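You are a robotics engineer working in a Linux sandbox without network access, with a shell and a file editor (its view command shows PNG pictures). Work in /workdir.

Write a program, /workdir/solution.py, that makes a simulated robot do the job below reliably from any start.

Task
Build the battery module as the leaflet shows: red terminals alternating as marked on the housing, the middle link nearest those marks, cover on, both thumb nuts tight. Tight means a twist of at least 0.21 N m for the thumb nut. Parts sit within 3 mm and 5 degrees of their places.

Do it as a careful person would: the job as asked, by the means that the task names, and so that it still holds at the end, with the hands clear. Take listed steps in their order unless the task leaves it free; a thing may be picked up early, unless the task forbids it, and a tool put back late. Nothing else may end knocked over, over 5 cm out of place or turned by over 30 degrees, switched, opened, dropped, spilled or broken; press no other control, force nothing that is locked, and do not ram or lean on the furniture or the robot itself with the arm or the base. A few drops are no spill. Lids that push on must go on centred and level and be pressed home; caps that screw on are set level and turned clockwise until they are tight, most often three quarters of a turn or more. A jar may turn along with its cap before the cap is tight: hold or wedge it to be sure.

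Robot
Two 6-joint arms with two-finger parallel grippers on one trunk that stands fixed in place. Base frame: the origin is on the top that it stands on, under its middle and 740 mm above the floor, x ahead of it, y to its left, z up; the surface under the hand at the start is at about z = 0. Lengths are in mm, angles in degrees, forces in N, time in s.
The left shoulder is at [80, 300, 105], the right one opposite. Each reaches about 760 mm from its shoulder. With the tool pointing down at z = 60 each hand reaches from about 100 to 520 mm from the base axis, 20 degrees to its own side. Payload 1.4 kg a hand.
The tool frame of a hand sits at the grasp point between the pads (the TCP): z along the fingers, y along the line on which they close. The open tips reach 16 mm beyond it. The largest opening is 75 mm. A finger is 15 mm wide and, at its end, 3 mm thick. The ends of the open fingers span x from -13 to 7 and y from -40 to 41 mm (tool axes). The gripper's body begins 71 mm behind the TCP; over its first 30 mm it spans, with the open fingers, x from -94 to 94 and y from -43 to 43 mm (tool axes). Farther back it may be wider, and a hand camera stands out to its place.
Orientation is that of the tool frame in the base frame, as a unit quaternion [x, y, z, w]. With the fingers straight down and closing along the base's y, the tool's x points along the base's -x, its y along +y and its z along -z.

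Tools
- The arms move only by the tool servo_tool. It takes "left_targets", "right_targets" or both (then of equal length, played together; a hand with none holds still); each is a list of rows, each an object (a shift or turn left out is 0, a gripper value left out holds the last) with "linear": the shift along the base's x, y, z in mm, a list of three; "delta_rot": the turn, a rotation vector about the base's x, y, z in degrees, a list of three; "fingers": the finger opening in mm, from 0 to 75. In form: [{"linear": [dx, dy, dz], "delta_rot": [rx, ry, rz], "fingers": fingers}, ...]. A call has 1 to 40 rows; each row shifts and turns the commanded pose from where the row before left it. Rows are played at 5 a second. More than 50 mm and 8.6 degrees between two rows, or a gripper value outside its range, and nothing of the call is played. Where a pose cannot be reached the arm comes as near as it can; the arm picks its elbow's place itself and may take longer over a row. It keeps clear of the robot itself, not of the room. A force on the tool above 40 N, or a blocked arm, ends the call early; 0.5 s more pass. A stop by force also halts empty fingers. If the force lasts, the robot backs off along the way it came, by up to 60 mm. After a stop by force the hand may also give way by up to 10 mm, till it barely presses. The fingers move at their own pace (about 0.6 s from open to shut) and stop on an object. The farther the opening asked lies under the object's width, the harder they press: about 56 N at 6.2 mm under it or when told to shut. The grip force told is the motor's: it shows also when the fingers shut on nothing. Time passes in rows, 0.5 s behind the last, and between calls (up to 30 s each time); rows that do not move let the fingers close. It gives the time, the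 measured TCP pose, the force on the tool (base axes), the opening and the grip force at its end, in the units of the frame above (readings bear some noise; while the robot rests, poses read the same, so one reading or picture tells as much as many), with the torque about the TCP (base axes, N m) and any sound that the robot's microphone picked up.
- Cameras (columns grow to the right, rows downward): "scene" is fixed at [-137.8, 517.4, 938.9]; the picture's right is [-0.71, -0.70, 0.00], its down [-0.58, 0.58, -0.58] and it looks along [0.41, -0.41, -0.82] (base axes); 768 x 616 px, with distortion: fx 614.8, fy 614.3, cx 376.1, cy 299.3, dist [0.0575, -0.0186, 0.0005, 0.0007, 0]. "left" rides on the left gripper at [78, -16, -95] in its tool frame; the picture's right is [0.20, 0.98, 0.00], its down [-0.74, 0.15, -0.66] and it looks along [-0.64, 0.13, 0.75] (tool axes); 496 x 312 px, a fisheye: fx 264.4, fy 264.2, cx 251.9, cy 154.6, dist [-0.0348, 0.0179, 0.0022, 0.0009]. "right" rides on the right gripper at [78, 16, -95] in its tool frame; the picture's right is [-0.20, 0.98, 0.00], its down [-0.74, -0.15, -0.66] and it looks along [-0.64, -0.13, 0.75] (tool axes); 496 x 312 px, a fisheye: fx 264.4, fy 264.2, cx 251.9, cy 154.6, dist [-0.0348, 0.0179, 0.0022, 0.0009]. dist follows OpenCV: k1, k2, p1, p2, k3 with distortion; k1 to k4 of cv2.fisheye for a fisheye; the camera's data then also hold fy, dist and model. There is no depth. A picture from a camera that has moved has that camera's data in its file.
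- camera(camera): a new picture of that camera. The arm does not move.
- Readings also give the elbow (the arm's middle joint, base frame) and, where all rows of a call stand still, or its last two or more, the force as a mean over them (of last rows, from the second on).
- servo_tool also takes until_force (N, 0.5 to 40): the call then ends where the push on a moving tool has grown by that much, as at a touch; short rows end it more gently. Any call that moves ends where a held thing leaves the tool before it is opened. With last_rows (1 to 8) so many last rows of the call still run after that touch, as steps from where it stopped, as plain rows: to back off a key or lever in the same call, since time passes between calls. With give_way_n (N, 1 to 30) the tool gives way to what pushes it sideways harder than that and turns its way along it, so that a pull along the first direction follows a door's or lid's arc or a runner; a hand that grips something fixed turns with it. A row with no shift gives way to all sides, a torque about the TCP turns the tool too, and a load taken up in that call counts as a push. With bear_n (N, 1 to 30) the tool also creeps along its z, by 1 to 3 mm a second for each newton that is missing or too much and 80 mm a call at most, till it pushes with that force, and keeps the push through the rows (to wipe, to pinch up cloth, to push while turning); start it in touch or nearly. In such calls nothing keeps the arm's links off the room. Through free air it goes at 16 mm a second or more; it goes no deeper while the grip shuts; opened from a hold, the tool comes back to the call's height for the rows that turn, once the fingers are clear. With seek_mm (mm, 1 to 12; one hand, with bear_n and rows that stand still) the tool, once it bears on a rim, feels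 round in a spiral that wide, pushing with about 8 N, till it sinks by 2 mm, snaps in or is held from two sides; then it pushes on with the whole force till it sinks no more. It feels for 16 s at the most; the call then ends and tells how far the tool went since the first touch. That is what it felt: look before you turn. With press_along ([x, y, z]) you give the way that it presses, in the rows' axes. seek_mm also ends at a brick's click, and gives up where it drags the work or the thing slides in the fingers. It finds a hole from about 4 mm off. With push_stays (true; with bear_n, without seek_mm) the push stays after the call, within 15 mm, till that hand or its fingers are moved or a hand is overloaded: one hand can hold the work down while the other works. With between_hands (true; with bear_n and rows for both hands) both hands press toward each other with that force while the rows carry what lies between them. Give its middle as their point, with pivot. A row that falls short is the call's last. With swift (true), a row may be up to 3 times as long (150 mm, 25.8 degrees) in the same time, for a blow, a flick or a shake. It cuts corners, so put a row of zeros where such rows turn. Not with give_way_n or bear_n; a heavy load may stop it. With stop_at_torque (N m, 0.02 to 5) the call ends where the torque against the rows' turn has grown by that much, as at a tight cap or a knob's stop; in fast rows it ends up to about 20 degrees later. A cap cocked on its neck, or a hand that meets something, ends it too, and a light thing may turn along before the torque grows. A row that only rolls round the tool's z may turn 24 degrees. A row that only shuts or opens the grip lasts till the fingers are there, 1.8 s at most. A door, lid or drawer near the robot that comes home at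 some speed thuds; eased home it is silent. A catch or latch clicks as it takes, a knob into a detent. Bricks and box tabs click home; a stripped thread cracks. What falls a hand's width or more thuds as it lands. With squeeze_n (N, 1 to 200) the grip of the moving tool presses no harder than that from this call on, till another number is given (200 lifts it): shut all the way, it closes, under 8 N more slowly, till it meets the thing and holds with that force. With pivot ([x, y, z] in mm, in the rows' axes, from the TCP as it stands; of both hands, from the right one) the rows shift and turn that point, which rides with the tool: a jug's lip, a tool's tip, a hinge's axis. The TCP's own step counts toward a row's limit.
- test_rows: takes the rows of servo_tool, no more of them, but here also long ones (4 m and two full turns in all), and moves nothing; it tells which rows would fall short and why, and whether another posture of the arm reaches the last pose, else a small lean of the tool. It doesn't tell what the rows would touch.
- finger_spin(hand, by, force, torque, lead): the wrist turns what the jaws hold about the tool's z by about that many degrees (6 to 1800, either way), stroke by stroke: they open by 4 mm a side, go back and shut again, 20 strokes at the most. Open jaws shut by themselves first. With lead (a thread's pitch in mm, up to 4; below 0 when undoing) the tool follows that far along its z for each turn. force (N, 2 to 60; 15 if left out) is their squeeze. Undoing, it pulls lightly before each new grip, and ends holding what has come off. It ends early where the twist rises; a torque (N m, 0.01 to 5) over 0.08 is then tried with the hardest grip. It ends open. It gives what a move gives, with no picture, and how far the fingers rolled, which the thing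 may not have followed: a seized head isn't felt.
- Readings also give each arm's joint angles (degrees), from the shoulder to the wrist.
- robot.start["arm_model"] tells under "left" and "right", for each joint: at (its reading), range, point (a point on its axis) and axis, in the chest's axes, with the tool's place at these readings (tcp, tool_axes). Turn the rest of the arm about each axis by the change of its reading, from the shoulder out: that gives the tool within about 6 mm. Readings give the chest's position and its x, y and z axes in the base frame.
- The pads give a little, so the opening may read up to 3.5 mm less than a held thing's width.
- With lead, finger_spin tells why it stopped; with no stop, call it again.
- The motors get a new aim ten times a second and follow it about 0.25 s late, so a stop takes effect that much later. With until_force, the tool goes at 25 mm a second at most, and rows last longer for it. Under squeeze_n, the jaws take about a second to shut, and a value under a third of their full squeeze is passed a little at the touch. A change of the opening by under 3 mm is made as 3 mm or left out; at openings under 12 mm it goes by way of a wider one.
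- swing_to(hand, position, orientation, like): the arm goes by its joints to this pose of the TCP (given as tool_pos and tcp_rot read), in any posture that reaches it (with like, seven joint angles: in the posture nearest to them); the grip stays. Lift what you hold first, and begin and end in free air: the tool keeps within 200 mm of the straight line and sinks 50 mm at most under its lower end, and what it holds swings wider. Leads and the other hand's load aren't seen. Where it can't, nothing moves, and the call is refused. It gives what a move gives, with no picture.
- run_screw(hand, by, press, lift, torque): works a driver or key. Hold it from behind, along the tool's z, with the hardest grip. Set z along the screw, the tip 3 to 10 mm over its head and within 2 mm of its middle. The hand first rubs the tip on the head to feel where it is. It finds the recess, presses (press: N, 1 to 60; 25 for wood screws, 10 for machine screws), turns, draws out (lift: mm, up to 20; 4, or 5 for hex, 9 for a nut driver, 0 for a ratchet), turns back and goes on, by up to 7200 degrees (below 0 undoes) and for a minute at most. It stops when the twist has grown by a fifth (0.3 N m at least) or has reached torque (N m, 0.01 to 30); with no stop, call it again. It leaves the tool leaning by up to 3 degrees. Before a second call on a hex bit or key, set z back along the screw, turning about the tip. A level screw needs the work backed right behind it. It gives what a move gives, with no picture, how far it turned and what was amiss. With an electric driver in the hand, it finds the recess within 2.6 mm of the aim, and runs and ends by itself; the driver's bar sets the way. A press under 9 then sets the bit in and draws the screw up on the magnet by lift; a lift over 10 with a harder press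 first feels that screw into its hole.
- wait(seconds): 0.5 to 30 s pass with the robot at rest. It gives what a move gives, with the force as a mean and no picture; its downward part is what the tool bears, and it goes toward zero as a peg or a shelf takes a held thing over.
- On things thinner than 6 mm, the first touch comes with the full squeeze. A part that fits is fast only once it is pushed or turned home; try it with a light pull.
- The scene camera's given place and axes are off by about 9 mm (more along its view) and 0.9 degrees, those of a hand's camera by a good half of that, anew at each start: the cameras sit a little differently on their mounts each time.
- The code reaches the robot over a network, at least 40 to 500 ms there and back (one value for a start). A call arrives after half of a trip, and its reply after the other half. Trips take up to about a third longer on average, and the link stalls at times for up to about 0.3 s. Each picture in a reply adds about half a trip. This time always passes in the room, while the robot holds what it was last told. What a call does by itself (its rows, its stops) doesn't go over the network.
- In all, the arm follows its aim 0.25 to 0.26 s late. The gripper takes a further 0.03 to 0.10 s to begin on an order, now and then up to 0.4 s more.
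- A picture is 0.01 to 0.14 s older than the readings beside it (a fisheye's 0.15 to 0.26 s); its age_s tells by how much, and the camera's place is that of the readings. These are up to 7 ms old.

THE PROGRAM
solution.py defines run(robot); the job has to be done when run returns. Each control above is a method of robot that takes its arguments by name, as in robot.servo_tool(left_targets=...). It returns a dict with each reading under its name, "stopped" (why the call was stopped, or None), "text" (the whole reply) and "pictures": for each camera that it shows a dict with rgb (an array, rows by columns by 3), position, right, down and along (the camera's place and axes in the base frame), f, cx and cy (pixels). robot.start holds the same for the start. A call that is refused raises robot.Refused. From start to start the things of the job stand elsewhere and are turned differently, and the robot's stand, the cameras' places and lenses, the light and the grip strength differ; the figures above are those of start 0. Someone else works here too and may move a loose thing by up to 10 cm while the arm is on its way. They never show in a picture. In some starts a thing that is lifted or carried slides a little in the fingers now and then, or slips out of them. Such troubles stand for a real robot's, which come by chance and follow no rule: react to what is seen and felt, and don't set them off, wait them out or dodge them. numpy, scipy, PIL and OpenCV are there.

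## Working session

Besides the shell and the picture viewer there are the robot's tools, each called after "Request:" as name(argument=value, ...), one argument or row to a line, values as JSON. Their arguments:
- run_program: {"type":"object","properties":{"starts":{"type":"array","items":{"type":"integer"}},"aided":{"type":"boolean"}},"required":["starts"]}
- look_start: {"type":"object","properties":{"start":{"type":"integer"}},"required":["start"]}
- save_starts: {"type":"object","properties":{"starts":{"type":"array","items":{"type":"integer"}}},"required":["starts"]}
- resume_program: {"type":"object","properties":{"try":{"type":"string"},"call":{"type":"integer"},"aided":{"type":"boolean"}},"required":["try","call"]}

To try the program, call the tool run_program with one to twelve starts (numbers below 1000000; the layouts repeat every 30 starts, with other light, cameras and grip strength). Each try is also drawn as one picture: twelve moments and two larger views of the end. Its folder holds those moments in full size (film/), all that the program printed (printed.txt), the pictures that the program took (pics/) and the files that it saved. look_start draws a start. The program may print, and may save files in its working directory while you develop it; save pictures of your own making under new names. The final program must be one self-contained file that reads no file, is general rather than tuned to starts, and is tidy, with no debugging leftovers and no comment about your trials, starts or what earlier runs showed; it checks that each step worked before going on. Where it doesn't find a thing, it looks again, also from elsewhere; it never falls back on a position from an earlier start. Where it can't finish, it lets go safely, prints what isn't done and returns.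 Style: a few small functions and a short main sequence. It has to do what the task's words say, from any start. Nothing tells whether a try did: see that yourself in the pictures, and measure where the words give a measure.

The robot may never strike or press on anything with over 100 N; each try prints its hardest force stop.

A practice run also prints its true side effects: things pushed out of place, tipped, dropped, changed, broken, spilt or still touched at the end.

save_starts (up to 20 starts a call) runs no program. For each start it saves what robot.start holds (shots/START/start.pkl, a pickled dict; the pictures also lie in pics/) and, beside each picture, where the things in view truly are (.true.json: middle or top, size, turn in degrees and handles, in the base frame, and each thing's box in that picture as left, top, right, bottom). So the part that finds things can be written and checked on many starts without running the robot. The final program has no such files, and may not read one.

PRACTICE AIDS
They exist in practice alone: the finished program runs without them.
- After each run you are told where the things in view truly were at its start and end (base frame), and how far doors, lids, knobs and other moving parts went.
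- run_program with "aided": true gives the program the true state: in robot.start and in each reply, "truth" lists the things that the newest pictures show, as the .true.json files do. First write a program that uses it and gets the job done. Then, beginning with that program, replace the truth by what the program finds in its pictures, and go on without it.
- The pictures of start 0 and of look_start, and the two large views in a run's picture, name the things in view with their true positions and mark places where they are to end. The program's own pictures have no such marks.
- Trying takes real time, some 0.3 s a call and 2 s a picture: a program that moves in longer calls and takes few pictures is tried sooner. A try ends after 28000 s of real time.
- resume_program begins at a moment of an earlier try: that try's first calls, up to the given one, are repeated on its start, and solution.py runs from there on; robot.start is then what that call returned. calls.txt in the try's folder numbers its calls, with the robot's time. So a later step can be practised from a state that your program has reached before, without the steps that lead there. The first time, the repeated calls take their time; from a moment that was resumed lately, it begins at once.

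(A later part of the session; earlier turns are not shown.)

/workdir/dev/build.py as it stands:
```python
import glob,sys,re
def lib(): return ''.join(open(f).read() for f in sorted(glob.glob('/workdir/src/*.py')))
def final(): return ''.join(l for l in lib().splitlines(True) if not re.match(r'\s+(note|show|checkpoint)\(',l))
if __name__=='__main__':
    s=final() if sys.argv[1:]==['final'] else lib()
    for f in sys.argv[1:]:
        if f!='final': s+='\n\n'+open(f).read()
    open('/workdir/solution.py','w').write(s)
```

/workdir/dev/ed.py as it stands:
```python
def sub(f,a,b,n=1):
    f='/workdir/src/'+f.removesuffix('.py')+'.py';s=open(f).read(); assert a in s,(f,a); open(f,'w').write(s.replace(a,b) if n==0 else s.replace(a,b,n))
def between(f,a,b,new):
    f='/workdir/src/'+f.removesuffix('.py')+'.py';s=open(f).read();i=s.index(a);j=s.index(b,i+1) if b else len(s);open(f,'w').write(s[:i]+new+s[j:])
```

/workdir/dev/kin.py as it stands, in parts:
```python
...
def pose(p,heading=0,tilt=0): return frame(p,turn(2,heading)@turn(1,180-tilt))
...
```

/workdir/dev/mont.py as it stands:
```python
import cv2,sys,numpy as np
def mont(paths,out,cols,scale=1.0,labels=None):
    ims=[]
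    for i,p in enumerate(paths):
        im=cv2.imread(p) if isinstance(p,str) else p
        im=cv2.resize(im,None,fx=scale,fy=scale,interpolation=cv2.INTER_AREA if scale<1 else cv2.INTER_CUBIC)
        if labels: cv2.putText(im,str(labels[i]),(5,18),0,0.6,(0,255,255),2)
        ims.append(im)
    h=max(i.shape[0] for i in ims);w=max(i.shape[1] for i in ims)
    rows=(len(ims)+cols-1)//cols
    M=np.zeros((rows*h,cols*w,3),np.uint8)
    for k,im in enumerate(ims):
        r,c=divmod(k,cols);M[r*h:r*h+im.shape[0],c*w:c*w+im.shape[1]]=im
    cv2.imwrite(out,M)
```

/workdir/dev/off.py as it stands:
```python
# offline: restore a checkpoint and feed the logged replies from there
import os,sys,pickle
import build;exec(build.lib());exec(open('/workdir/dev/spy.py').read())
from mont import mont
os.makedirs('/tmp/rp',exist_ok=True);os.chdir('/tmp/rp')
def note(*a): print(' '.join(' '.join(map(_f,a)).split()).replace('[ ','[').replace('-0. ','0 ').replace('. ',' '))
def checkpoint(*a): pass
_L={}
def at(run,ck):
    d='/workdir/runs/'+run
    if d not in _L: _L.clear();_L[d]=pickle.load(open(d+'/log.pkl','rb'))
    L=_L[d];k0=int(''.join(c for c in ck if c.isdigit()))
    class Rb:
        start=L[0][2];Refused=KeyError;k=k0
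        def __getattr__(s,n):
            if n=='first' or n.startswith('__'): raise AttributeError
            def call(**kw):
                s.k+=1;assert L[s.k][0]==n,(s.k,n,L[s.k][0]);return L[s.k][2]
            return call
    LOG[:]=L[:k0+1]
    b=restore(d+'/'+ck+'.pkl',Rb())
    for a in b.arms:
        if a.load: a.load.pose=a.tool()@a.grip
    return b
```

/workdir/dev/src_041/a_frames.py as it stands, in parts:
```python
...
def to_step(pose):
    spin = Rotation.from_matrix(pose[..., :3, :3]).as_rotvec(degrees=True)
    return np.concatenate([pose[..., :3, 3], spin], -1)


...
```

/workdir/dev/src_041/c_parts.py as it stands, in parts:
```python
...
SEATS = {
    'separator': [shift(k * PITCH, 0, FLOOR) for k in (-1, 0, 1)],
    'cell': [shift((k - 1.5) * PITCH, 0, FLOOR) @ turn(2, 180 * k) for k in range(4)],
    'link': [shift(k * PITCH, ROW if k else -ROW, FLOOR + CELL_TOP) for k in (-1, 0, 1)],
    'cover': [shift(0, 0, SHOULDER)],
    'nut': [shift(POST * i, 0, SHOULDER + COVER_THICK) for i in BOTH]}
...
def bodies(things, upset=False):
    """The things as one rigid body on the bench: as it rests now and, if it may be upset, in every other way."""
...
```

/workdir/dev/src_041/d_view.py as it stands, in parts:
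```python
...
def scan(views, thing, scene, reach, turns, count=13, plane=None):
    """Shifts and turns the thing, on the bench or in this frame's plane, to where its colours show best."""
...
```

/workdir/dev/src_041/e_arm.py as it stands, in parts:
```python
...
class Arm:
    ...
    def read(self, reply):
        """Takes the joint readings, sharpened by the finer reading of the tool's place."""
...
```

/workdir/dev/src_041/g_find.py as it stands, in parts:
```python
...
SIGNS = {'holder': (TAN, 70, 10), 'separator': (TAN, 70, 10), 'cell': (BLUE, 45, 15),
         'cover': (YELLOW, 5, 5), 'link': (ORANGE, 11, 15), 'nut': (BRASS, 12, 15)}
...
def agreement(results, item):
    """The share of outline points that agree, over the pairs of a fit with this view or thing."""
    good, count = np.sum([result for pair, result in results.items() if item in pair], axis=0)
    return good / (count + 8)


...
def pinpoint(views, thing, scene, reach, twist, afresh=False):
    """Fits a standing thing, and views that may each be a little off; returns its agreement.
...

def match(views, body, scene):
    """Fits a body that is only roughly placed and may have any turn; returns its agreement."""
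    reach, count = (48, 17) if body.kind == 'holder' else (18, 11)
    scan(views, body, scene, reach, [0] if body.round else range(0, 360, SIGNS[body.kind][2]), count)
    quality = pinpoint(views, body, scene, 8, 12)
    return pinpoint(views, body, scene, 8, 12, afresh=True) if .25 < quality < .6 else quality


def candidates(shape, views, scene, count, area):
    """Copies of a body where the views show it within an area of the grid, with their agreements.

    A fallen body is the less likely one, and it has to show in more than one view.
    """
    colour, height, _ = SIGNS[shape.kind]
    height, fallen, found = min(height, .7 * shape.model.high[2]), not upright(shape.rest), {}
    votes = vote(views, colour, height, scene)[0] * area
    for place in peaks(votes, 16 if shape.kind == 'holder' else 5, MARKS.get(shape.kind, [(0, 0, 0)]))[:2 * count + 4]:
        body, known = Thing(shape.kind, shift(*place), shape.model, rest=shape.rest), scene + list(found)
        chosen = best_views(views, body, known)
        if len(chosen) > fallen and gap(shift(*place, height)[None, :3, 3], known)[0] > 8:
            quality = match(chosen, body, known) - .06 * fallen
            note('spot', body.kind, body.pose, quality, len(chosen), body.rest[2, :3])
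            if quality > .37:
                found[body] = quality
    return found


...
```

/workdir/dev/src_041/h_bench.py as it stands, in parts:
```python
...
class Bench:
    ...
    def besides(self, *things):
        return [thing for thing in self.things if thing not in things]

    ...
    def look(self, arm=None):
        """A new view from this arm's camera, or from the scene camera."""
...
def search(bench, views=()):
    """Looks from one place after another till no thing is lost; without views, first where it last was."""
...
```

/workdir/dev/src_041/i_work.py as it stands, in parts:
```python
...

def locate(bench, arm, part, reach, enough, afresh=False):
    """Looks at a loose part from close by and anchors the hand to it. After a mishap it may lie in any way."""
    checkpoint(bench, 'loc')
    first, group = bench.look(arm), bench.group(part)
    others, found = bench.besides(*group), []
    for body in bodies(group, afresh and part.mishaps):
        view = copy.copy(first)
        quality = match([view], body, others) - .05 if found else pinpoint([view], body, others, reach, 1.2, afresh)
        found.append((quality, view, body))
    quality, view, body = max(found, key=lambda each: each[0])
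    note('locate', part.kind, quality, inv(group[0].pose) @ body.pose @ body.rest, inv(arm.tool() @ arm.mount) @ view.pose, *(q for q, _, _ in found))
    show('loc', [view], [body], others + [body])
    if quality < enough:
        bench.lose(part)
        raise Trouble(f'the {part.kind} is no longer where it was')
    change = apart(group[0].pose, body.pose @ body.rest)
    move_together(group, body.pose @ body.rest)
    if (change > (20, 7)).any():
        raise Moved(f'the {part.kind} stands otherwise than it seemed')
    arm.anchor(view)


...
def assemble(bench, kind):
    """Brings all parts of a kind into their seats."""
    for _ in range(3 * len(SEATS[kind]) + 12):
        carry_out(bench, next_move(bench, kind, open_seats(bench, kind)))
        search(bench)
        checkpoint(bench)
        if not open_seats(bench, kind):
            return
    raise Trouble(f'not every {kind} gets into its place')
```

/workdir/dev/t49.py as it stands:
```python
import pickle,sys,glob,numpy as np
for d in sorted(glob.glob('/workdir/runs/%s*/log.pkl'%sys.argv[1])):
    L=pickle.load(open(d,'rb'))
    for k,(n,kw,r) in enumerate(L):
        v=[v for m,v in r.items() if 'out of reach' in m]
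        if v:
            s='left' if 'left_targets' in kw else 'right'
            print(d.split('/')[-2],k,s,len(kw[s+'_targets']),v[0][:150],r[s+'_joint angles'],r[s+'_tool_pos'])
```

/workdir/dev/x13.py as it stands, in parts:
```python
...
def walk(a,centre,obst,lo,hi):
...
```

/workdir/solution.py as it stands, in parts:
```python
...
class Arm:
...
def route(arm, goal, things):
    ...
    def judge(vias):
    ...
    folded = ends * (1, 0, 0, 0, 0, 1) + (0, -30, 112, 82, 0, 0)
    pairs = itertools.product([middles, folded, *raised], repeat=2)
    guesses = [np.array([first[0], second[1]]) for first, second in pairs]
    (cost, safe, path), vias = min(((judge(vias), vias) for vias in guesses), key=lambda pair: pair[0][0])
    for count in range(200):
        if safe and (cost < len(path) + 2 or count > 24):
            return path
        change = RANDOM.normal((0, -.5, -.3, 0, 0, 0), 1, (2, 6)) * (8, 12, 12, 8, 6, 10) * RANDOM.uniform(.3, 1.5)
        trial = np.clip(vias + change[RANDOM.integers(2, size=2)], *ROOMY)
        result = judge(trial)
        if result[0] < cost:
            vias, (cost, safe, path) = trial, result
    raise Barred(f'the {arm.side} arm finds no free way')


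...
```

```bash
cd /workdir/runs/041_start128; grep -n -E "MOVE|MISHAP|gripped|locate" notes.txt | sed -n 13,110p | cut -c1-170; cd ../../dev; python3 t49.py 041 | cut -c1-220 | head -20
```

```text
170:[134 c371 r516] MOVE cell left (89,90,30) 60 0 0 17 -7.57 [501.2 466.7 0 0 0 -74.8] [363.3 214.6 16 0 0 -88.1]
180:[138 c386 r527] locate cell 0.62 [1.4 0.6 0 0 0 -0.4] [0.2 -1.4 0.6 0.4 0 -0.2] 0.62
182:[140 c390 r530] locate cell 0.61 [2 0.2 0 0 0 -0.2] [0 0.3 -0.2 0.1 0 0 ] 0.61
183:[147 c414 r544] gripped 25.80 50.80 [0.6 -0.6 0.9 -0.1 0.1 0.1]
200:[166 c455 r604] MOVE cell left (85,0,10) 60 0 0 0 -11.91 [320.1 445.3 0 0 0 33.3] [121.4 59.3 0 0 0 -159.3]
210:[171 c474 r619] locate cell 0.81 [-3.2 -0.3 0 0 0 -2 ] [0 -0.1 0.1 0.5 0.1 -0.2] 0.81
212:[173 c479 r622] locate cell 0.83 [-0.3 0.3 0 0 0 -0.5] [0 0 0 0.2 0.1 0 ] 0.83
213:[177 c492 r629] gripped 55.90 51.20 [0.5 -0.7 1.2 0.1 0.1 0.2]
214:[180 c504 r642] MISHAP stopped in row 40 (left hand): the held thing left the tool; the commanded pose is now the measured one
300:[207 c560 r724] MOVE cell right (85,0,-18) 60 0 0 0 -15.18 [4.5 129.9 0 0 0 -15.9] [136.7 33.8 0 0 0 -168.6]
310:[213 c588 r748] locate cell 0.69 [4.3 -1.4 0 0 0 -0.4] [0 -0.4 1 -0.1 0.3 0.1] 0.69
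312:[216 c593 r751] locate cell 0.65 [1 1.7 0 0 0 -0.2] [0.1 -0.7 1.8 0 0.1 0 ] 0.65
313:[225 c610 r761] gripped 55.70 51.30 [-0.3 1.2 -0.3 -0.2 0.2 0.1]
322:[247 c653 r813] MOVE cell left (89,90,30) 60 0 0 17 -7.18 [136.7 33.8 0 0 0 -168.6] [365.9 138.1 16 0 0 -88.1]
332:[255 c679 r833] locate cell 0.68 [-0.2 -3.5 0 0 0 0.3] [0.1 -1 0.4 0.1 0.1 0.5] 0.68
334:[258 c684 r837] locate cell 0.68 [-0.6 1.5 0 0 0 -0.3] [0 0.2 0 0.1 0.1 0.1] 0.68
335:[263 c694 r842] gripped 25.80 51.00 [0 -0.2 0.9 0 0.1 0 ]
349:[284 c743 r916] MOVE cell left (89,90,-2) 30 0 0 0 -17.66 [153.1 316.2 0 0 0 -31.6] [124.9 46.3 0 0 0 82.4]
359:[290 c762 r934] locate cell 0.66 [2.4 -2 0 0 0 0.4] [0 -0.6 0.8 0.1 -0.1 -0.1] 0.66
361:[293 c766 r938] locate cell 0.63 [0.2 0.2 0 0 0 0 ] [0 0.1 -0.2 0.1 0 0 ] 0.63
362:[298 c776 r944] gripped 25.80 51.20 [-0.1 0.3 -1.4 0 0 0.1]
371:[318 c816 r990] MOVE cell right (85,0,46) 60 0 0 0 -10.99 [124.9 46.3 0 0 0 82.4] [367.2 99.8 16 0 0 91.9]
381:[324 c832 r1002] locate cell 0.70 [3.8 1.4 0 0 0 -0.2] [0.3 2.1 -0.2 -0.1 0 -0.3] 0.70
383:[327 c837 r1007] locate cell 0.69 [-0.2 -1.4 0 0 0 0.2] [0 -0.2 0.2 0.2 -0.1 -0.2] 0.69
384:[332 c846 r1012] gripped 55.70 50.70 [0.3 0.1 1.4 0 0.1 0 ]
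404:[363 c922 r1111] MOVE cell right (66,0,-51) 60 0 0 0 -6.40 [137.9 -98.6 12.8 80.9 -61 80.9] [439.4 -352.8 0 0 0 117.3]
427:[369 c938 r1124] locate cell 0.43 [0 0 103.5 0 -180 1 ] [0.2 1.6 -0.4 -0.2 0 0 ] 0.43 0.14 0.04 0.14 0.43
428:[369 c938 r1124] MISHAP the cell stands otherwise than it seemed
430:[378 c952 r1133] MOVE cell left (66,180,-45) 60 0 0 0 -4.43 [166.3 -198.1 12.8 -80.4 61.3 80.4] [436 451.8 0 0 0 -53.4]
480:[384 c969 r1149] locate cell 0.38 [0 28.7 28.9 0 127.4 -127.2] [0.3 -1.3 0.3 0.3 0.1 0.1] 0.31 0.18 0.21 0.23 0.38
481:[384 c969 r1149] MISHAP the cell stands otherwise than it seemed
483:[388 c982 r1156] MOVE cell right (66,180,66) 60 0 0 0 -7.70 [131 -177.7 12.8 -119.1 -15.9 -119.1] [392.9 -332.1 0 0 0 -140 ]
497:[394 c996 r1170] locate cell 0.65 [0 -34.2 29.2 0 127.3 127.3] [0.1 -0.4 1.1 -0.1 0.1 0 ] 0.24 0.18 0.13 0.10 0.65
498:[394 c996 r1170] MISHAP the cell stands otherwise than it seemed
500:[398 c1006 r1179] MOVE cell right (66,180,-54) 60 0 0 0 -6.33 [150.2 -137.1 12.8 58 75.8 -58 ] [419 -366.6 0 0 0 -64.4]
514:[403 c1022 r1198] locate cell 0.58 [0 -0.8 -0.9 0 0 -180 ] [0 -0.2 0 -0.3 0 -0.2] 0.47 0.16 0.14 0.16 0.58
515:[403 c1022 r1198] MISHAP the cell stands otherwise than it seemed
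517:[409 c1034 r1210] MOVE cell right (66,0,-66) 60 0 0 0 -9.59 [149.2 -136.4 12.8 80.3 -61.4 80.3] [403.3 -281.8 0 0 0 -110.8]
540:[413 c1046 r1226] locate cell 0.68 [0 -0.1 0.4 0.4 0 0 ] [0.1 0.5 -0.2 -0.5 0 0 ] 0.68 0.20 0.07 0.09 0.49
541:[419 c1046 r1228] MISHAP the right arm would be halted
543:[431 c1059 r1238] MOVE cell right (66,0,-54) 60 0 0 0 -12.27 [149.4 -136.8 12.8 80.6 -61.2 80.6] [279.4 -343.1 0 0 0 -134.5]
544:[438 c1072 r1245] MISHAP a move fell short
546:[445 c1084 r1263] MOVE cell right (66,0,-66) 60 0 0 0 -14.18 [149.4 -136.8 12.8 80.6 -61.2 80.6] [413.1 -248.1 0 0 0 -109.6]
569:[449 c1098 r1277] locate cell 0.68 [0 0.4 -0.1 0.1 0 0 ] [0 0.5 -0.3 -0.4 0 0 ] 0.68 0.14 0.14 0.10 0.49
571:[455 c1105 r1282] locate cell 0.63 [0 -0.7 1 0 0 0 ] [0 -0.5 0.3 -0.1 0 -0.1] 0.63
572:[466 c1126 r1294] gripped 55.70 51.00 [-0.8 0.3 0.3 0.1 -0.1 -0.1]
573:[470 c1133 r1301] MISHAP stopped in row 11 (right hand): the held thing left the tool; the commanded pose is now the measured one
589:[483 c1154 r1320] MOVE cell right (66,180,57) 60 0 0 0 -6.97 [213.2 -209.2 12.8 93.8 -49.4 93.8] [131.5 19.1 0 0 0 -71.5]
621:[489 c1178 r1337] locate cell 0.59 [0 -5.6 -1.9 0.6 0 0 ] [0.1 -0.1 0.4 0 0 0 ] 0.59 0.40 0.11 0.01 0.57
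623:[491 c1184 r1340] locate cell 0.59 [0 -0.6 2.5 -0.2 0 0 ] [0.2 -0.2 1.5 -0.2 0 0 ] 0.59
624:[494 c1193 r1345] gripped 55.90 51.40 [0 0.1 -0.9 0.1 -0.2 0.1]
661:[521 c1246 r1402] MOVE cell left (89,270,10) 60 0 0 0 -10.93 [141.6 20.8 0 0 0 -62.1] [228.5 470.2 0 0 0 136.6]
702:[527 c1265 r1419] locate cell 0.76 [0.1 -1 0 0 0 0.1] [0 0.4 -0.3 0.3 0.3 0.4] 0.76 0.18 0.29 0.29 0.41
704:[530 c1272 r1423] locate cell 0.78 [1.1 0.4 0 0 0 -0.1] [0 -0.4 0.4 0.2 0 0 ] 0.78
705:[535 c1281 r1428] gripped 25.80 51.00 [0 0 -0.5 0 0 -0.1]
905:[571 c1364 r1522] MOVE cell left (89,270,26) 60 0 0 17 -6.99 [228.3 468 0 0 0 136.5] [364.6 176.4 16 0 0 91.9]
955:[577 c1382 r1534] locate cell 0.72 [2 -0.8 0 0 0 0.3] [0 -0.4 0.2 0.4 0 0.1] 0.72 0.34 0.38 0.38 0.30
957:[580 c1389 r1538] locate cell 0.71 [0 0.3 0 0 0 0 ] [0.1 0 0.1 0.2 -0.1 -0.2] 0.71
958:[585 c1399 r1543] gripped 25.80 51.30 [-0.7 -0.5 -1.8 0 0 -0.1]
975:[607 c1447 r1609] MOVE link left (15,90,22) 60 0 0 0 -6.20 [177.9 -161.2 0 0 0 15.8] [382.5 119.5 114 0 0 91.9]
984:[612 c1469 r1624] locate link 0.02 [-15.3 -16.8 0 0 0 -0.1] [0 0 -0.1 0 0 0 ] 0.02
985:[612 c1469 r1624] MISHAP the link is no longer where it was
1011:[621 c1488 r1638] MOVE link left (15,90,22) 60 0 0 0 -6.45 [338.7 -83.6 0 0 0 80.3] [382.5 119.5 114 0 0 91.9]
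1020:[626 c1509 r1652] locate link 0.62 [-0.8 -2 0 0 0 -0.3] [0.1 -1.1 0.6 0.2 0 0 ] 0.62
1022:[629 c1517 r1657] locate link 0.76 [-1.7 2.1 0 0 0 0 ] [0 -0.7 0.6 0.2 0.1 0.1] 0.76
1023:[633 c1530 r1665] gripped 16.90 51.40 [-0.5 -0.6 1.5 0.1 -0.2 -0.2]
1034:[651 c1581 r1726] MOVE link left (15,90,18) 60 0 0 0 -7.63 [269.8 -95.5 0 0 0 136.2] [379.9 196 114 0 0 -88.1]
1043:[657 c1602 r1742] locate link 0.70 [-0.5 0.8 0 0 0 0 ] [0.1 -0.8 0.6 0.2 0 0 ] 0.70
1045:[659 c1607 r1745] locate link 0.77 [0.2 1.8 0 0 0 -0.3] [0 -0.5 0.4 0.2 0.1 0.1] 0.77
1046:[663 c1620 r1753] gripped 16.90 51.40 [-0.5 1 -1 -0.1 -0.1 0.1]
1057:[681 c1665 r1806] MOVE link left (15,90,34) 60 0 0 0 -9.21 [256 -154.8 0 0 0 30 ] [349.2 156.7 114 0 0 91.9]
1086:[686 c1681 r1818] locate link 0.71 [0.6 -3.7 0 0 0 0.6] [0.2 -1.8 0.7 0.3 0 0.2] 0.71 0.36 0.28
1088:[691 c1694 r1826] locate link 0.75 [-1.9 -0.5 0 0 0 -0.1] [0 -0.3 0.3 0.1 0.1 0.1] 0.75
1089:[696 c1710 r1835] gripped 26.50 50.70 [1.4 1.1 0.9 -0.2 0.1 0 ]
1090:[696 c1710 r1835] MISHAP the link is not square between the fingers
1116:[707 c1731 r1852] MOVE link left (15,90,18) 60 0 0 0 -12.28 [254.7 -155.7 0 0 0 30.1] [349.2 156.7 114 0 0 91.9]
1145:[713 c1744 r1864] locate link 0.65 [-1.1 -2.2 0 0 0 0.8] [0.1 -2 1.3 0.3 0 0.2] 0.65 0.44 0.43
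1147:[715 c1749 r1868] locate link 0.74 [0.8 -0.3 0 0 0 0 ] [0 -0.3 0.4 0.1 0.1 0.1] 0.74
1148:[719 c1762 r1875] gripped 16.90 51.20 [0 0.2 2.1 0 0.2 0.2]
1159:[735 c1802 r1924] MOVE cover left (19,90,26) 60 0 0 0 -3.32 [243.2 162.3 0 0 0 -87.3] [365.2 157.2 132.5 0 0 -88.1]
1168:[740 c1817 r1933] locate cover 0.59 [2.5 2.1 0 0 0 0.2] [0 0.5 -0.2 0 -0.1 -0.1] 0.59
1170:[743 c1823 r1936] locate cover 0.57 [-0.2 0.1 0 0 0 0.1] [0 -0.3 0.1 0 0 -0.1] 0.57
1171:[748 c1832 r1941] gripped 59.40 50.80 [-1.2 -0.6 0 0.1 -0.1 0 ]
1172:[749 c1834 r1943] MISHAP stopped in row 6 (left hand): the held thing left the tool; the commanded pose is now the measured one
1180:[763 c1857 r1961] MOVE cover left (19,90,22) 60 0 0 0 -7.00 [243.8 160 0 0 0 -87 ] [365.2 157.2 132.5 0 0 -88.1]
1189:[768 c1869 r1970] locate cover 0.59 [1.7 3.9 0 0 0 0 ] [-0.1 0.7 -0.4 0 -0.1 -0.2] 0.59
1191:[771 c1875 r1973] locate cover 0.62 [1.3 -0.9 0 0 0 0 ] [0 -0.4 0.3 0 0 0 ] 0.62
1192:[776 c1884 r1979] gripped 59.40 50.40 [0.9 -0.6 0.7 0 0.3 0.1]
1203:[789 c1916 r2020] MOVE nut left (15,0,26) 60 0 0 0 -5.82 [242 -18.5 0 0 0 0 ] [361.8 259.7 137.5 0 0 91.9]
1205:[794 c1940 r2035] locate nut 0.72 [-1 -2.1 0 0 0 0 ] [0.1 -1.1 0.5 0.1 0 0 ] 0.72
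1207:[797 c1945 r2038] locate nut 0.71 [0.5 -0.2 0 0 0 0 ] [0 -0.2 0 0.1 0 0 ] 0.71
1208:[802 c1955 r2043] gripped 26.50 51.00 [-0.5 0 0.7 0 -0.1 0.1]
1309:[938 c2338 r2434] MOVE nut left (15,0,34) 60 0 0 0 -7.80 [474.8 383.5 0 0 0 0 ] [368.7 54.8 137.5 0 0 1.9]
1311:[942 c2355 r2444] locate nut 0.72 [2.8 1.4 0 0 0 0 ] [0.1 -1.3 0.4 0.2 0 0 ] 0.72
1313:[944 c2360 r2447] locate nut 0.75 [0.4 -1.1 0 0 0 0 ] [-0.1 0.1 -0.1 0 0 -0.1] 0.75
1314:[950 c2380 r2456] gripped 26.50 50.80 [-1 0.3 0.2 -0.1 0.1 0 ]
041_start126 732 left 2 row 1 (row 1: the arm can't take that pose from this posture; short by 0.0 mm and 3.0 degrees) [9.2, 10.7, 0.0, 89.3, 46.7, 93.0, 9.3] [471.3, 235.0, 155.9]
041_start126 737 left 2 row 1 (row 1: the arm can't take that pose from this posture; short by 0.0 mm and 3.0 degrees) [13.3, 15.5, 0.0, 82.8, 54.7, 109.7, 38.0] [475.4, 233.2, 153.9]
041_start126 784 left 2 row 1 (row 1: the arm can't take that pose from this posture; short by 0.0 mm and 4.0 degrees) [24.3, -7.1, 0.0, 112.3, 40.7, 50.2, -42.8] [332.2, 85.4, 159.5]
041_start128 438 right 14 row 13 (row 13: the arm would meet the robot's body; short by 5.0 mm and 1.0 degrees) [-1.6, -27.3, 0.0, 137.9, 80.9, 58.1, -110.3] [178.6, -250.5, 73.9]
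041_start131 569 right 2 row 1 (row 1: the arm can't take that pose from this posture; short by 0.0 mm and 3.0 degrees) [29.8, 8.4, 0.0, 89.6, 57.8, 81.8, -16.1] [374.8, -106.2, 155.2]
041_start140 295 right 2 row 1 (row 1: the arm can't take that pose from this posture; short by 0.0 mm and 4.0 degrees) [31.1, 1.6, 0.0, 104.7, 48.9, 83.5, -13.0] [347.7, -116.4, 121.3]
041_start141 165 left 2 row 1 (row 1: the arm can't take that pose from this posture; short by 0.0 mm and 3.0 degrees) [36.5, 8.7, 0.0, 96.0, 53.7, 105.1, 32.4] [367.1, 98.6, 124.3]
041_start141 197 left 2 row 1 (row 1: the arm can't take that pose from this posture; short by 0.0 mm and 3.0 degrees) [24.2, 2.0, 0.0, 103.0, 53.9, 98.7, 21.7] [364.6, 173.1, 124.0]
041_start144 586 right 15 row 4 (row 4: the arm would meet the robot's body; short by 3.0 mm and 1.0 degrees) [15.6, -16.1, 0.0, 144.3, 66.1, 85.4, 28.8] [127.9, -245.1, 33.1]
041_start149 141 left 2 row 1 (row 1: the arm can't take that pose from this posture; short by 0.0 mm and 3.0 degrees) [27.6, 4.5, 0.0, 100.4, 52.1, 81.3, -15.1] [361.7, 126.5, 125.4]
041_start92 286 left 15 row 8 (row 8: the arm would meet the other arm; short by 5.0 mm and 1.0 degrees) [76.0, 54.5, 0.0, 53.6, 37.7, 78.1, -1.8] [169.2, -273.9, 18.4]
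```

```bash
cd /workdir/runs/041_start126; grep -E "spot cell" notes.txt | head -14 | cut -c1-150; sed -n 198,211p notes.txt | cut -c1-150; ls v15*; python3 - <<'E'
import cv2,numpy as np
a=[cv2.imread(f) for f in('v151_loc.jpg','v154_loc.jpg')]
cv2.imwrite('/workdir/dev/a.png',cv2.resize(np.hstack(a),None,fx=.75,fy=.75,interpolation=cv2.INTER_AREA))
E
```

```text
[31 c58 r112] spot cell [559 396.3 0 0 0 -16.4] 0.80 3 [0 0 1.]
[31 c58 r114] spot cell [648.6 393.2 0 0 0 -16.4] 0.84 3 [0 0 1.]
[31 c58 r117] spot cell [443 469.4 0 0 0 179.4] 0.80 3 [0 0 1.]
[31 c58 r123] spot cell [545.4 574.1 0 0 0 103.6] 0.42 3 [0 0 1.]
[31 c58 r125] spot cell [577.4 608.3 0 0 0 101.5] 0.15 3 [0 0 1.]
[31 c58 r127] spot cell [518.6 555 0 0 0 -44.5] 0.11 3 [0 0 1.]
[31 c58 r129] spot cell [662.3 404.8 0 0 0 -24.8] 0.22 3 [0 0 1.]
[31 c58 r130] spot cell [601.8 645.6 0 0 0 -135.2] 0.06 3 [0 0 1.]
[31 c58 r132] spot cell [512.7 653.2 0 0 0 -78.5] 0.08 3 [0 0 1.]
[31 c58 r135] spot cell [589.8 729.4 0 0 0 138.4] 0.09 3 [0 0 1.]
[171 c489 r629] spot cell [507 546.5 0 0 0 12.2] 0.13 2 [0 0 1.]
[171 c489 r629] spot cell [554.8 411 0 0 0 -103.4] 0.23 2 [0 0 1.]
[171 c489 r629] spot cell [447.2 533.1 0 0 0 12.3] 0.19 2 [0 0 1.]
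[171 c489 r630] spot cell [481 540.2 0 0 0 -167.4] 0.57 2 [-1 0 0.]
[148 c414 r568] MOVE cell left (89,270,38) 60 0 0 17 -10.63 [545.4 574.1 0 0 0 103.6] [417.8 178.8 16 0 0 45.9]
[151 c424 r575] guess None 0.38 103.32
[151 c424 r575] guess -45 0.24 57.58
[151 c424 r575] guess -30 0.34 100.92
[151 c424 r575] guess -15 0.37 101.99
[151 c424 r575] guess 0 0.38 102.54
[151 c424 r575] guess 15 0.29 117.24
[151 c424 r575] guess 30 0.28 141.79
[151 c424 r576] guess 45 0.28 141.84
[151 c424 r576] guess 180 0.20 -67.95
[151 c424 r576] locate cell 0.38 [-0.2 -1.3 0 0 0 -0.3] [0.1 -0.6 0.1 0.2 0.1 0.2] 0.38
[154 c433 r583] guess None 0.31 102.79
[154 c433 r583] locate cell 0.31 [-1.6 -0.7 0 0 0 -0.5] [0.1 -0.7 0.3 0.1 0 -0.1] 0.31
[163 c466 r607] gripped 0.00 25.10 [-0.2 0.6 -4.1 -0.1 0.3 -0.1]
v151_loc.jpg
v154_loc.jpg
```

View /workdir/dev/a.png

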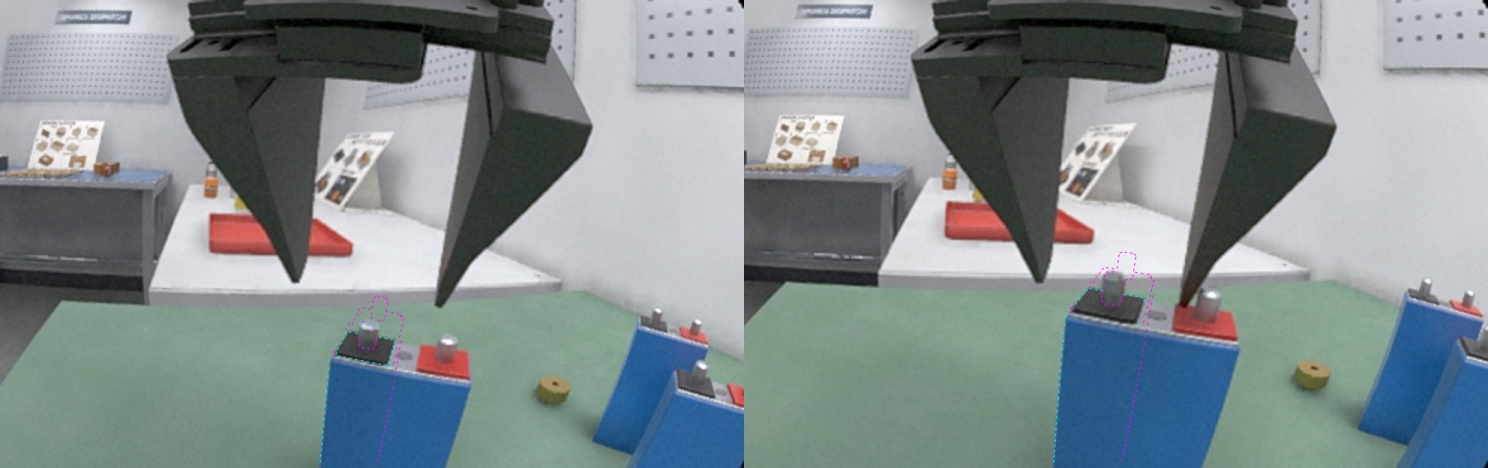

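```bash
cd /workdir/dev; export OMP_NUM_THREADS=1 OPENBLAS_NUM_THREADS=1; python3 - <<'E'
from ed import *
between('g_find','def match(views, body, scene):','def candidates(','''def match(views, body, scene, reach=18):
    """Fits a body that is only roughly placed and may have any turn; returns its agreement."""
    reach = 48 if body.kind == 'holder' else reach
    scan(views, body, scene, reach, [0] if body.round else range(0, 360, SIGNS[body.kind][2]), 11 if reach < 20 else 17)
    quality = pinpoint(views, body, scene, 8, 12)
    return pinpoint(views, body, scene, 8, 12, afresh=True) if .25 < quality < .6 else quality


''')
between('i_work','def locate(','    note(\'locate\'','''def locate(bench, arm, part, reach, enough, afresh=False):
    """Looks at a loose part from close by and anchors the hand to it.

    If a fresh look agrees poorly, the part may have any turn; after a mishap it may also lie in any way.
    """
    checkpoint(bench, 'loc')
    first, group = bench.look(arm), bench.group(part)
    others, view, body = bench.besides(*group), copy.copy(first), next(bodies(group))
    found = [(pinpoint([view], body, others, reach, 1.2, afresh), view, body)]
    for count, body in enumerate(bodies(group, part.mishaps) if afresh else ()):
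        if count or found[0][0] < .55:
            view = copy.copy(first)
            found.append((match([view], body, others, 18 if count else 32) - .05, view, body))
    quality, view, body = max(found, key=lambda each: each[0])
''')
sub('i_work',"range(3 * len(SEATS[kind]) + 12)","range(3 * len(SEATS[kind]) + 18)")
E
cat > t79.py <<'E'
import off,numpy as np,glob,re,sys,pickle
from off import *
off.show=lambda *a:None
N=[];off.note=lambda *a:N.append(a)
for d in sorted(sum((glob.glob('/workdir/runs/%s'%p) for p in sys.argv[1:]),[])):
    run=d.split('/')[-1];lines=open(d+'/notes.txt').read().splitlines();first=False;out=[]
    for l in lines:
        m=re.search(r'MOVE (\w+) (\w+) .*?\[(.*?)\]',l)
        if m: kind,side,pos=m[1],m[2],np.array(m[3].split(),float)[:3];first=True
        m=re.match(r'\[(\d+) .*locate \w+ (\S+)',l)
        if m and first:
            first=False;q=float(m[2])
            if q>=.55: continue
            b=at(run,'loc%d'%(int(m[1])-1));arm=b.arms[side=='right']
            part=min((t for t in b.things if t.kind==kind),key=lambda t:norm(t.pose[:3,3]-pos))
            N.clear();res='ok'
            try: locate(b,arm,part,16,.33,True)
            except Trouble as e: res=str(e)[-12:]
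            n=[x for x in N if x[0]=='locate'][0]
            out.append('%s@%s %.2f>%s %s'%(kind[:2],m[1],q,'/'.join('%.2f'%x for x in n[5:]),res if res=='ok' else res+str(np.round(to_step(n[3])))))
    print(run,'; '.join(out),flush=True)
E
(python3 t79.py '041_start12*' '041_start13*' '038_start8*' > o1.txt 2>&1 & python3 t79.py '041_start14*' '041_start92' '038_start1*' '038_start[567]*' > o2.txt 2>&1; wait); cat o1.txt o2.txt | cut -c1-700
```

```text
038_start81 ce@155 0.24>0.24/0.68 an it seemed[-14. -15.  -0.  -0.  -0.  93.]
038_start84 co@343 0.50>0.50/0.47 ok
038_start88 li@244 0.10>0.10/0.59 an it seemed[ 39. -38.  -0.   0.  -0. 168.]
038_start89 
041_start122 
041_start126 ce@151 0.38>0.38/0.70 an it seemed[-16.  17.  -0.   0.  -0. -92.]; ce@322 0.51>0.51/0.46 ok
041_start128 ce@369 0.43>0.43/0.27 an it seemed[ -0.   0. 104. 179.  -0.   0.]; ce@384 0.38>0.31/0.39 an it seemed[  0. -27.  28. -90.  -0.   0.]; li@612 0.02>0.02/0.09 where it was[ 38. -21.  -0.   0.  -0. 171.]
041_start131 co@352 0.44>0.44/0.40 ok
041_start137 li@306 0.03>0.03/0.08 where it was[21. 39.  0. -0. -0. 86.]; co@394 0.50>0.50/0.45 ok; co@426 0.48>0.48/0.43 ok
038_start111 
038_start114 co@344 0.47>0.47/0.41 ok
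038_start54 co@365 0.51>0.51/0.56 an it seemed[  2.  -4.  -0.   0.  -0. 179.]; co@387 0.53>0.53/0.57 an it seemed[  4.  -2.  -0.  -0.   0. 180.]; nu@648 0.46>0.46/0.41 ok
038_start69 ce@277 0.53>0.53/0.54 ok
038_start71 co@378 0.48>0.48/0.43 ok
041_start140 co@379 0.48>0.48/0.44 ok
041_start141 
041_start142 ce@178 0.52>0.52/0.50 ok; ce@249 0.20>0.20/0.73 an it seemed[ -7. -25.   0.  -0.   0.   3.]; co@456 0.49>0.49/0.48 ok
041_start144 co@364 0.53>0.53/0.48 ok
041_start148 ce@119 0.22>0.22/0.67 an it seemed[-18. -20.  -0.   0.  -0.  92.]; ce@184 0.50>0.50/0.49 ok
041_start149 
041_start92 ce@166 0.43>0.43/0.42 ok; co@338 0.54>0.54/0.50 ok
```

```bash
cd /workdir/dev; export OMP_NUM_THREADS=1 OPENBLAS_NUM_THREADS=1; python3 - <<'E'
from ed import *
sub('f_plan',"trial = np.clip","changed = np.clip");sub('f_plan',"judge(trial)","judge(changed)");sub('f_plan',"= trial, result","= changed, result")
E
python3 build.py final; python3 - <<'E'
import ast,re,collections,builtins
s=open('/workdir/solution.py').read();t=ast.parse(s)
print(len(s.splitlines()),max(map(len,s.splitlines())))
loads=collections.Counter(n.id for n in ast.walk(t) if isinstance(n,ast.Name) and isinstance(n.ctx,ast.Load))
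attrs=collections.Counter(n.attr for n in ast.walk(t) if isinstance(n,ast.Attribute) and isinstance(n.ctx,ast.Load))
stores={n.id for n in ast.walk(t) if isinstance(n,ast.Name) and isinstance(n.ctx,ast.Store)}
defs={n.name for n in ast.walk(t) if isinstance(n,(ast.FunctionDef,ast.ClassDef))}
args={a.arg for n in ast.walk(t) if isinstance(n,ast.arguments) for a in n.args+n.kwonlyargs+[x for x in(n.vararg,n.kwarg) if x]}
imps={(a.asname or a.name) for n in ast.walk(t) if isinstance(n,(ast.Import,ast.ImportFrom)) for a in n.names}
print('unused',[x for x in stores|defs|imps if not loads[x] and not attrs[x]])
print('undefined',[x for x in loads if x not in stores|defs|args|imps and not hasattr(builtins,x)])
print('attrs unused',{n.attr for n in ast.walk(t) if isinstance(n,ast.Attribute) and isinstance(n.ctx,ast.Store)}-set(attrs))
for f in ast.walk(t):
    if isinstance(f,ast.FunctionDef):
        l={n.id for n in ast.walk(f) if isinstance(n,ast.Name) and isinstance(n.ctx,ast.Load)}
        u=[x for x in {n.id for n in ast.walk(f) if isinstance(n,ast.Name) and isinstance(n.ctx,ast.Store)}|{a.arg for a in f.args.args} if x not in l and x not in('_','self')]
        if u: print(f.name,u)
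print(sorted(((f.end_lineno-f.lineno+1,f.name) for f in ast.walk(t) if isinstance(f,ast.FunctionDef)),reverse=True)[:8])
E
grep -n -i -E "trial|debug|open\(|pickle|truth|earlier|TODO|print\(" ../solution.py
```

```text
1845 120
unused ['_', 'run', '__init__']
undefined ['trouble']
attrs unused set()
[(41, 'face'), (30, 'fit'), (29, 'route'), (28, 'follow'), (27, 'survey'), (26, 'feel'), (26, '__init__'), (25, 'carry_out')]
1658:                    print(f'Nut tightened with {torque:.2f} N m')
1800:            print(f'Mishap: {trouble}')
1845:    print('Not done: ' + '; '.join(bench.faults + missing) if bench.faults or missing else 'The module is built.')
```

```bash
cd /workdir/dev; rm -rf src_042; cp -r ../src src_042; cp ../solution.py final_042.py; ls ../runs | sed 's/.*start//' | sort -n -u | tr '\n' ' '
```

```text
0 1 3 4 6 9 13 16 20 26 29 30 31 32 33 34 35 36 37 38 39 40 41 42 43 44 45 46 47 48 49 50 51 52 53 54 55 56 57 58 59 62 66 67 68 69 71 72 74 80 81 82 84 88 89 92 96 97 98 99 110 111 112 114 122 126 128 131 137 140 141 142 144 148 149 
```

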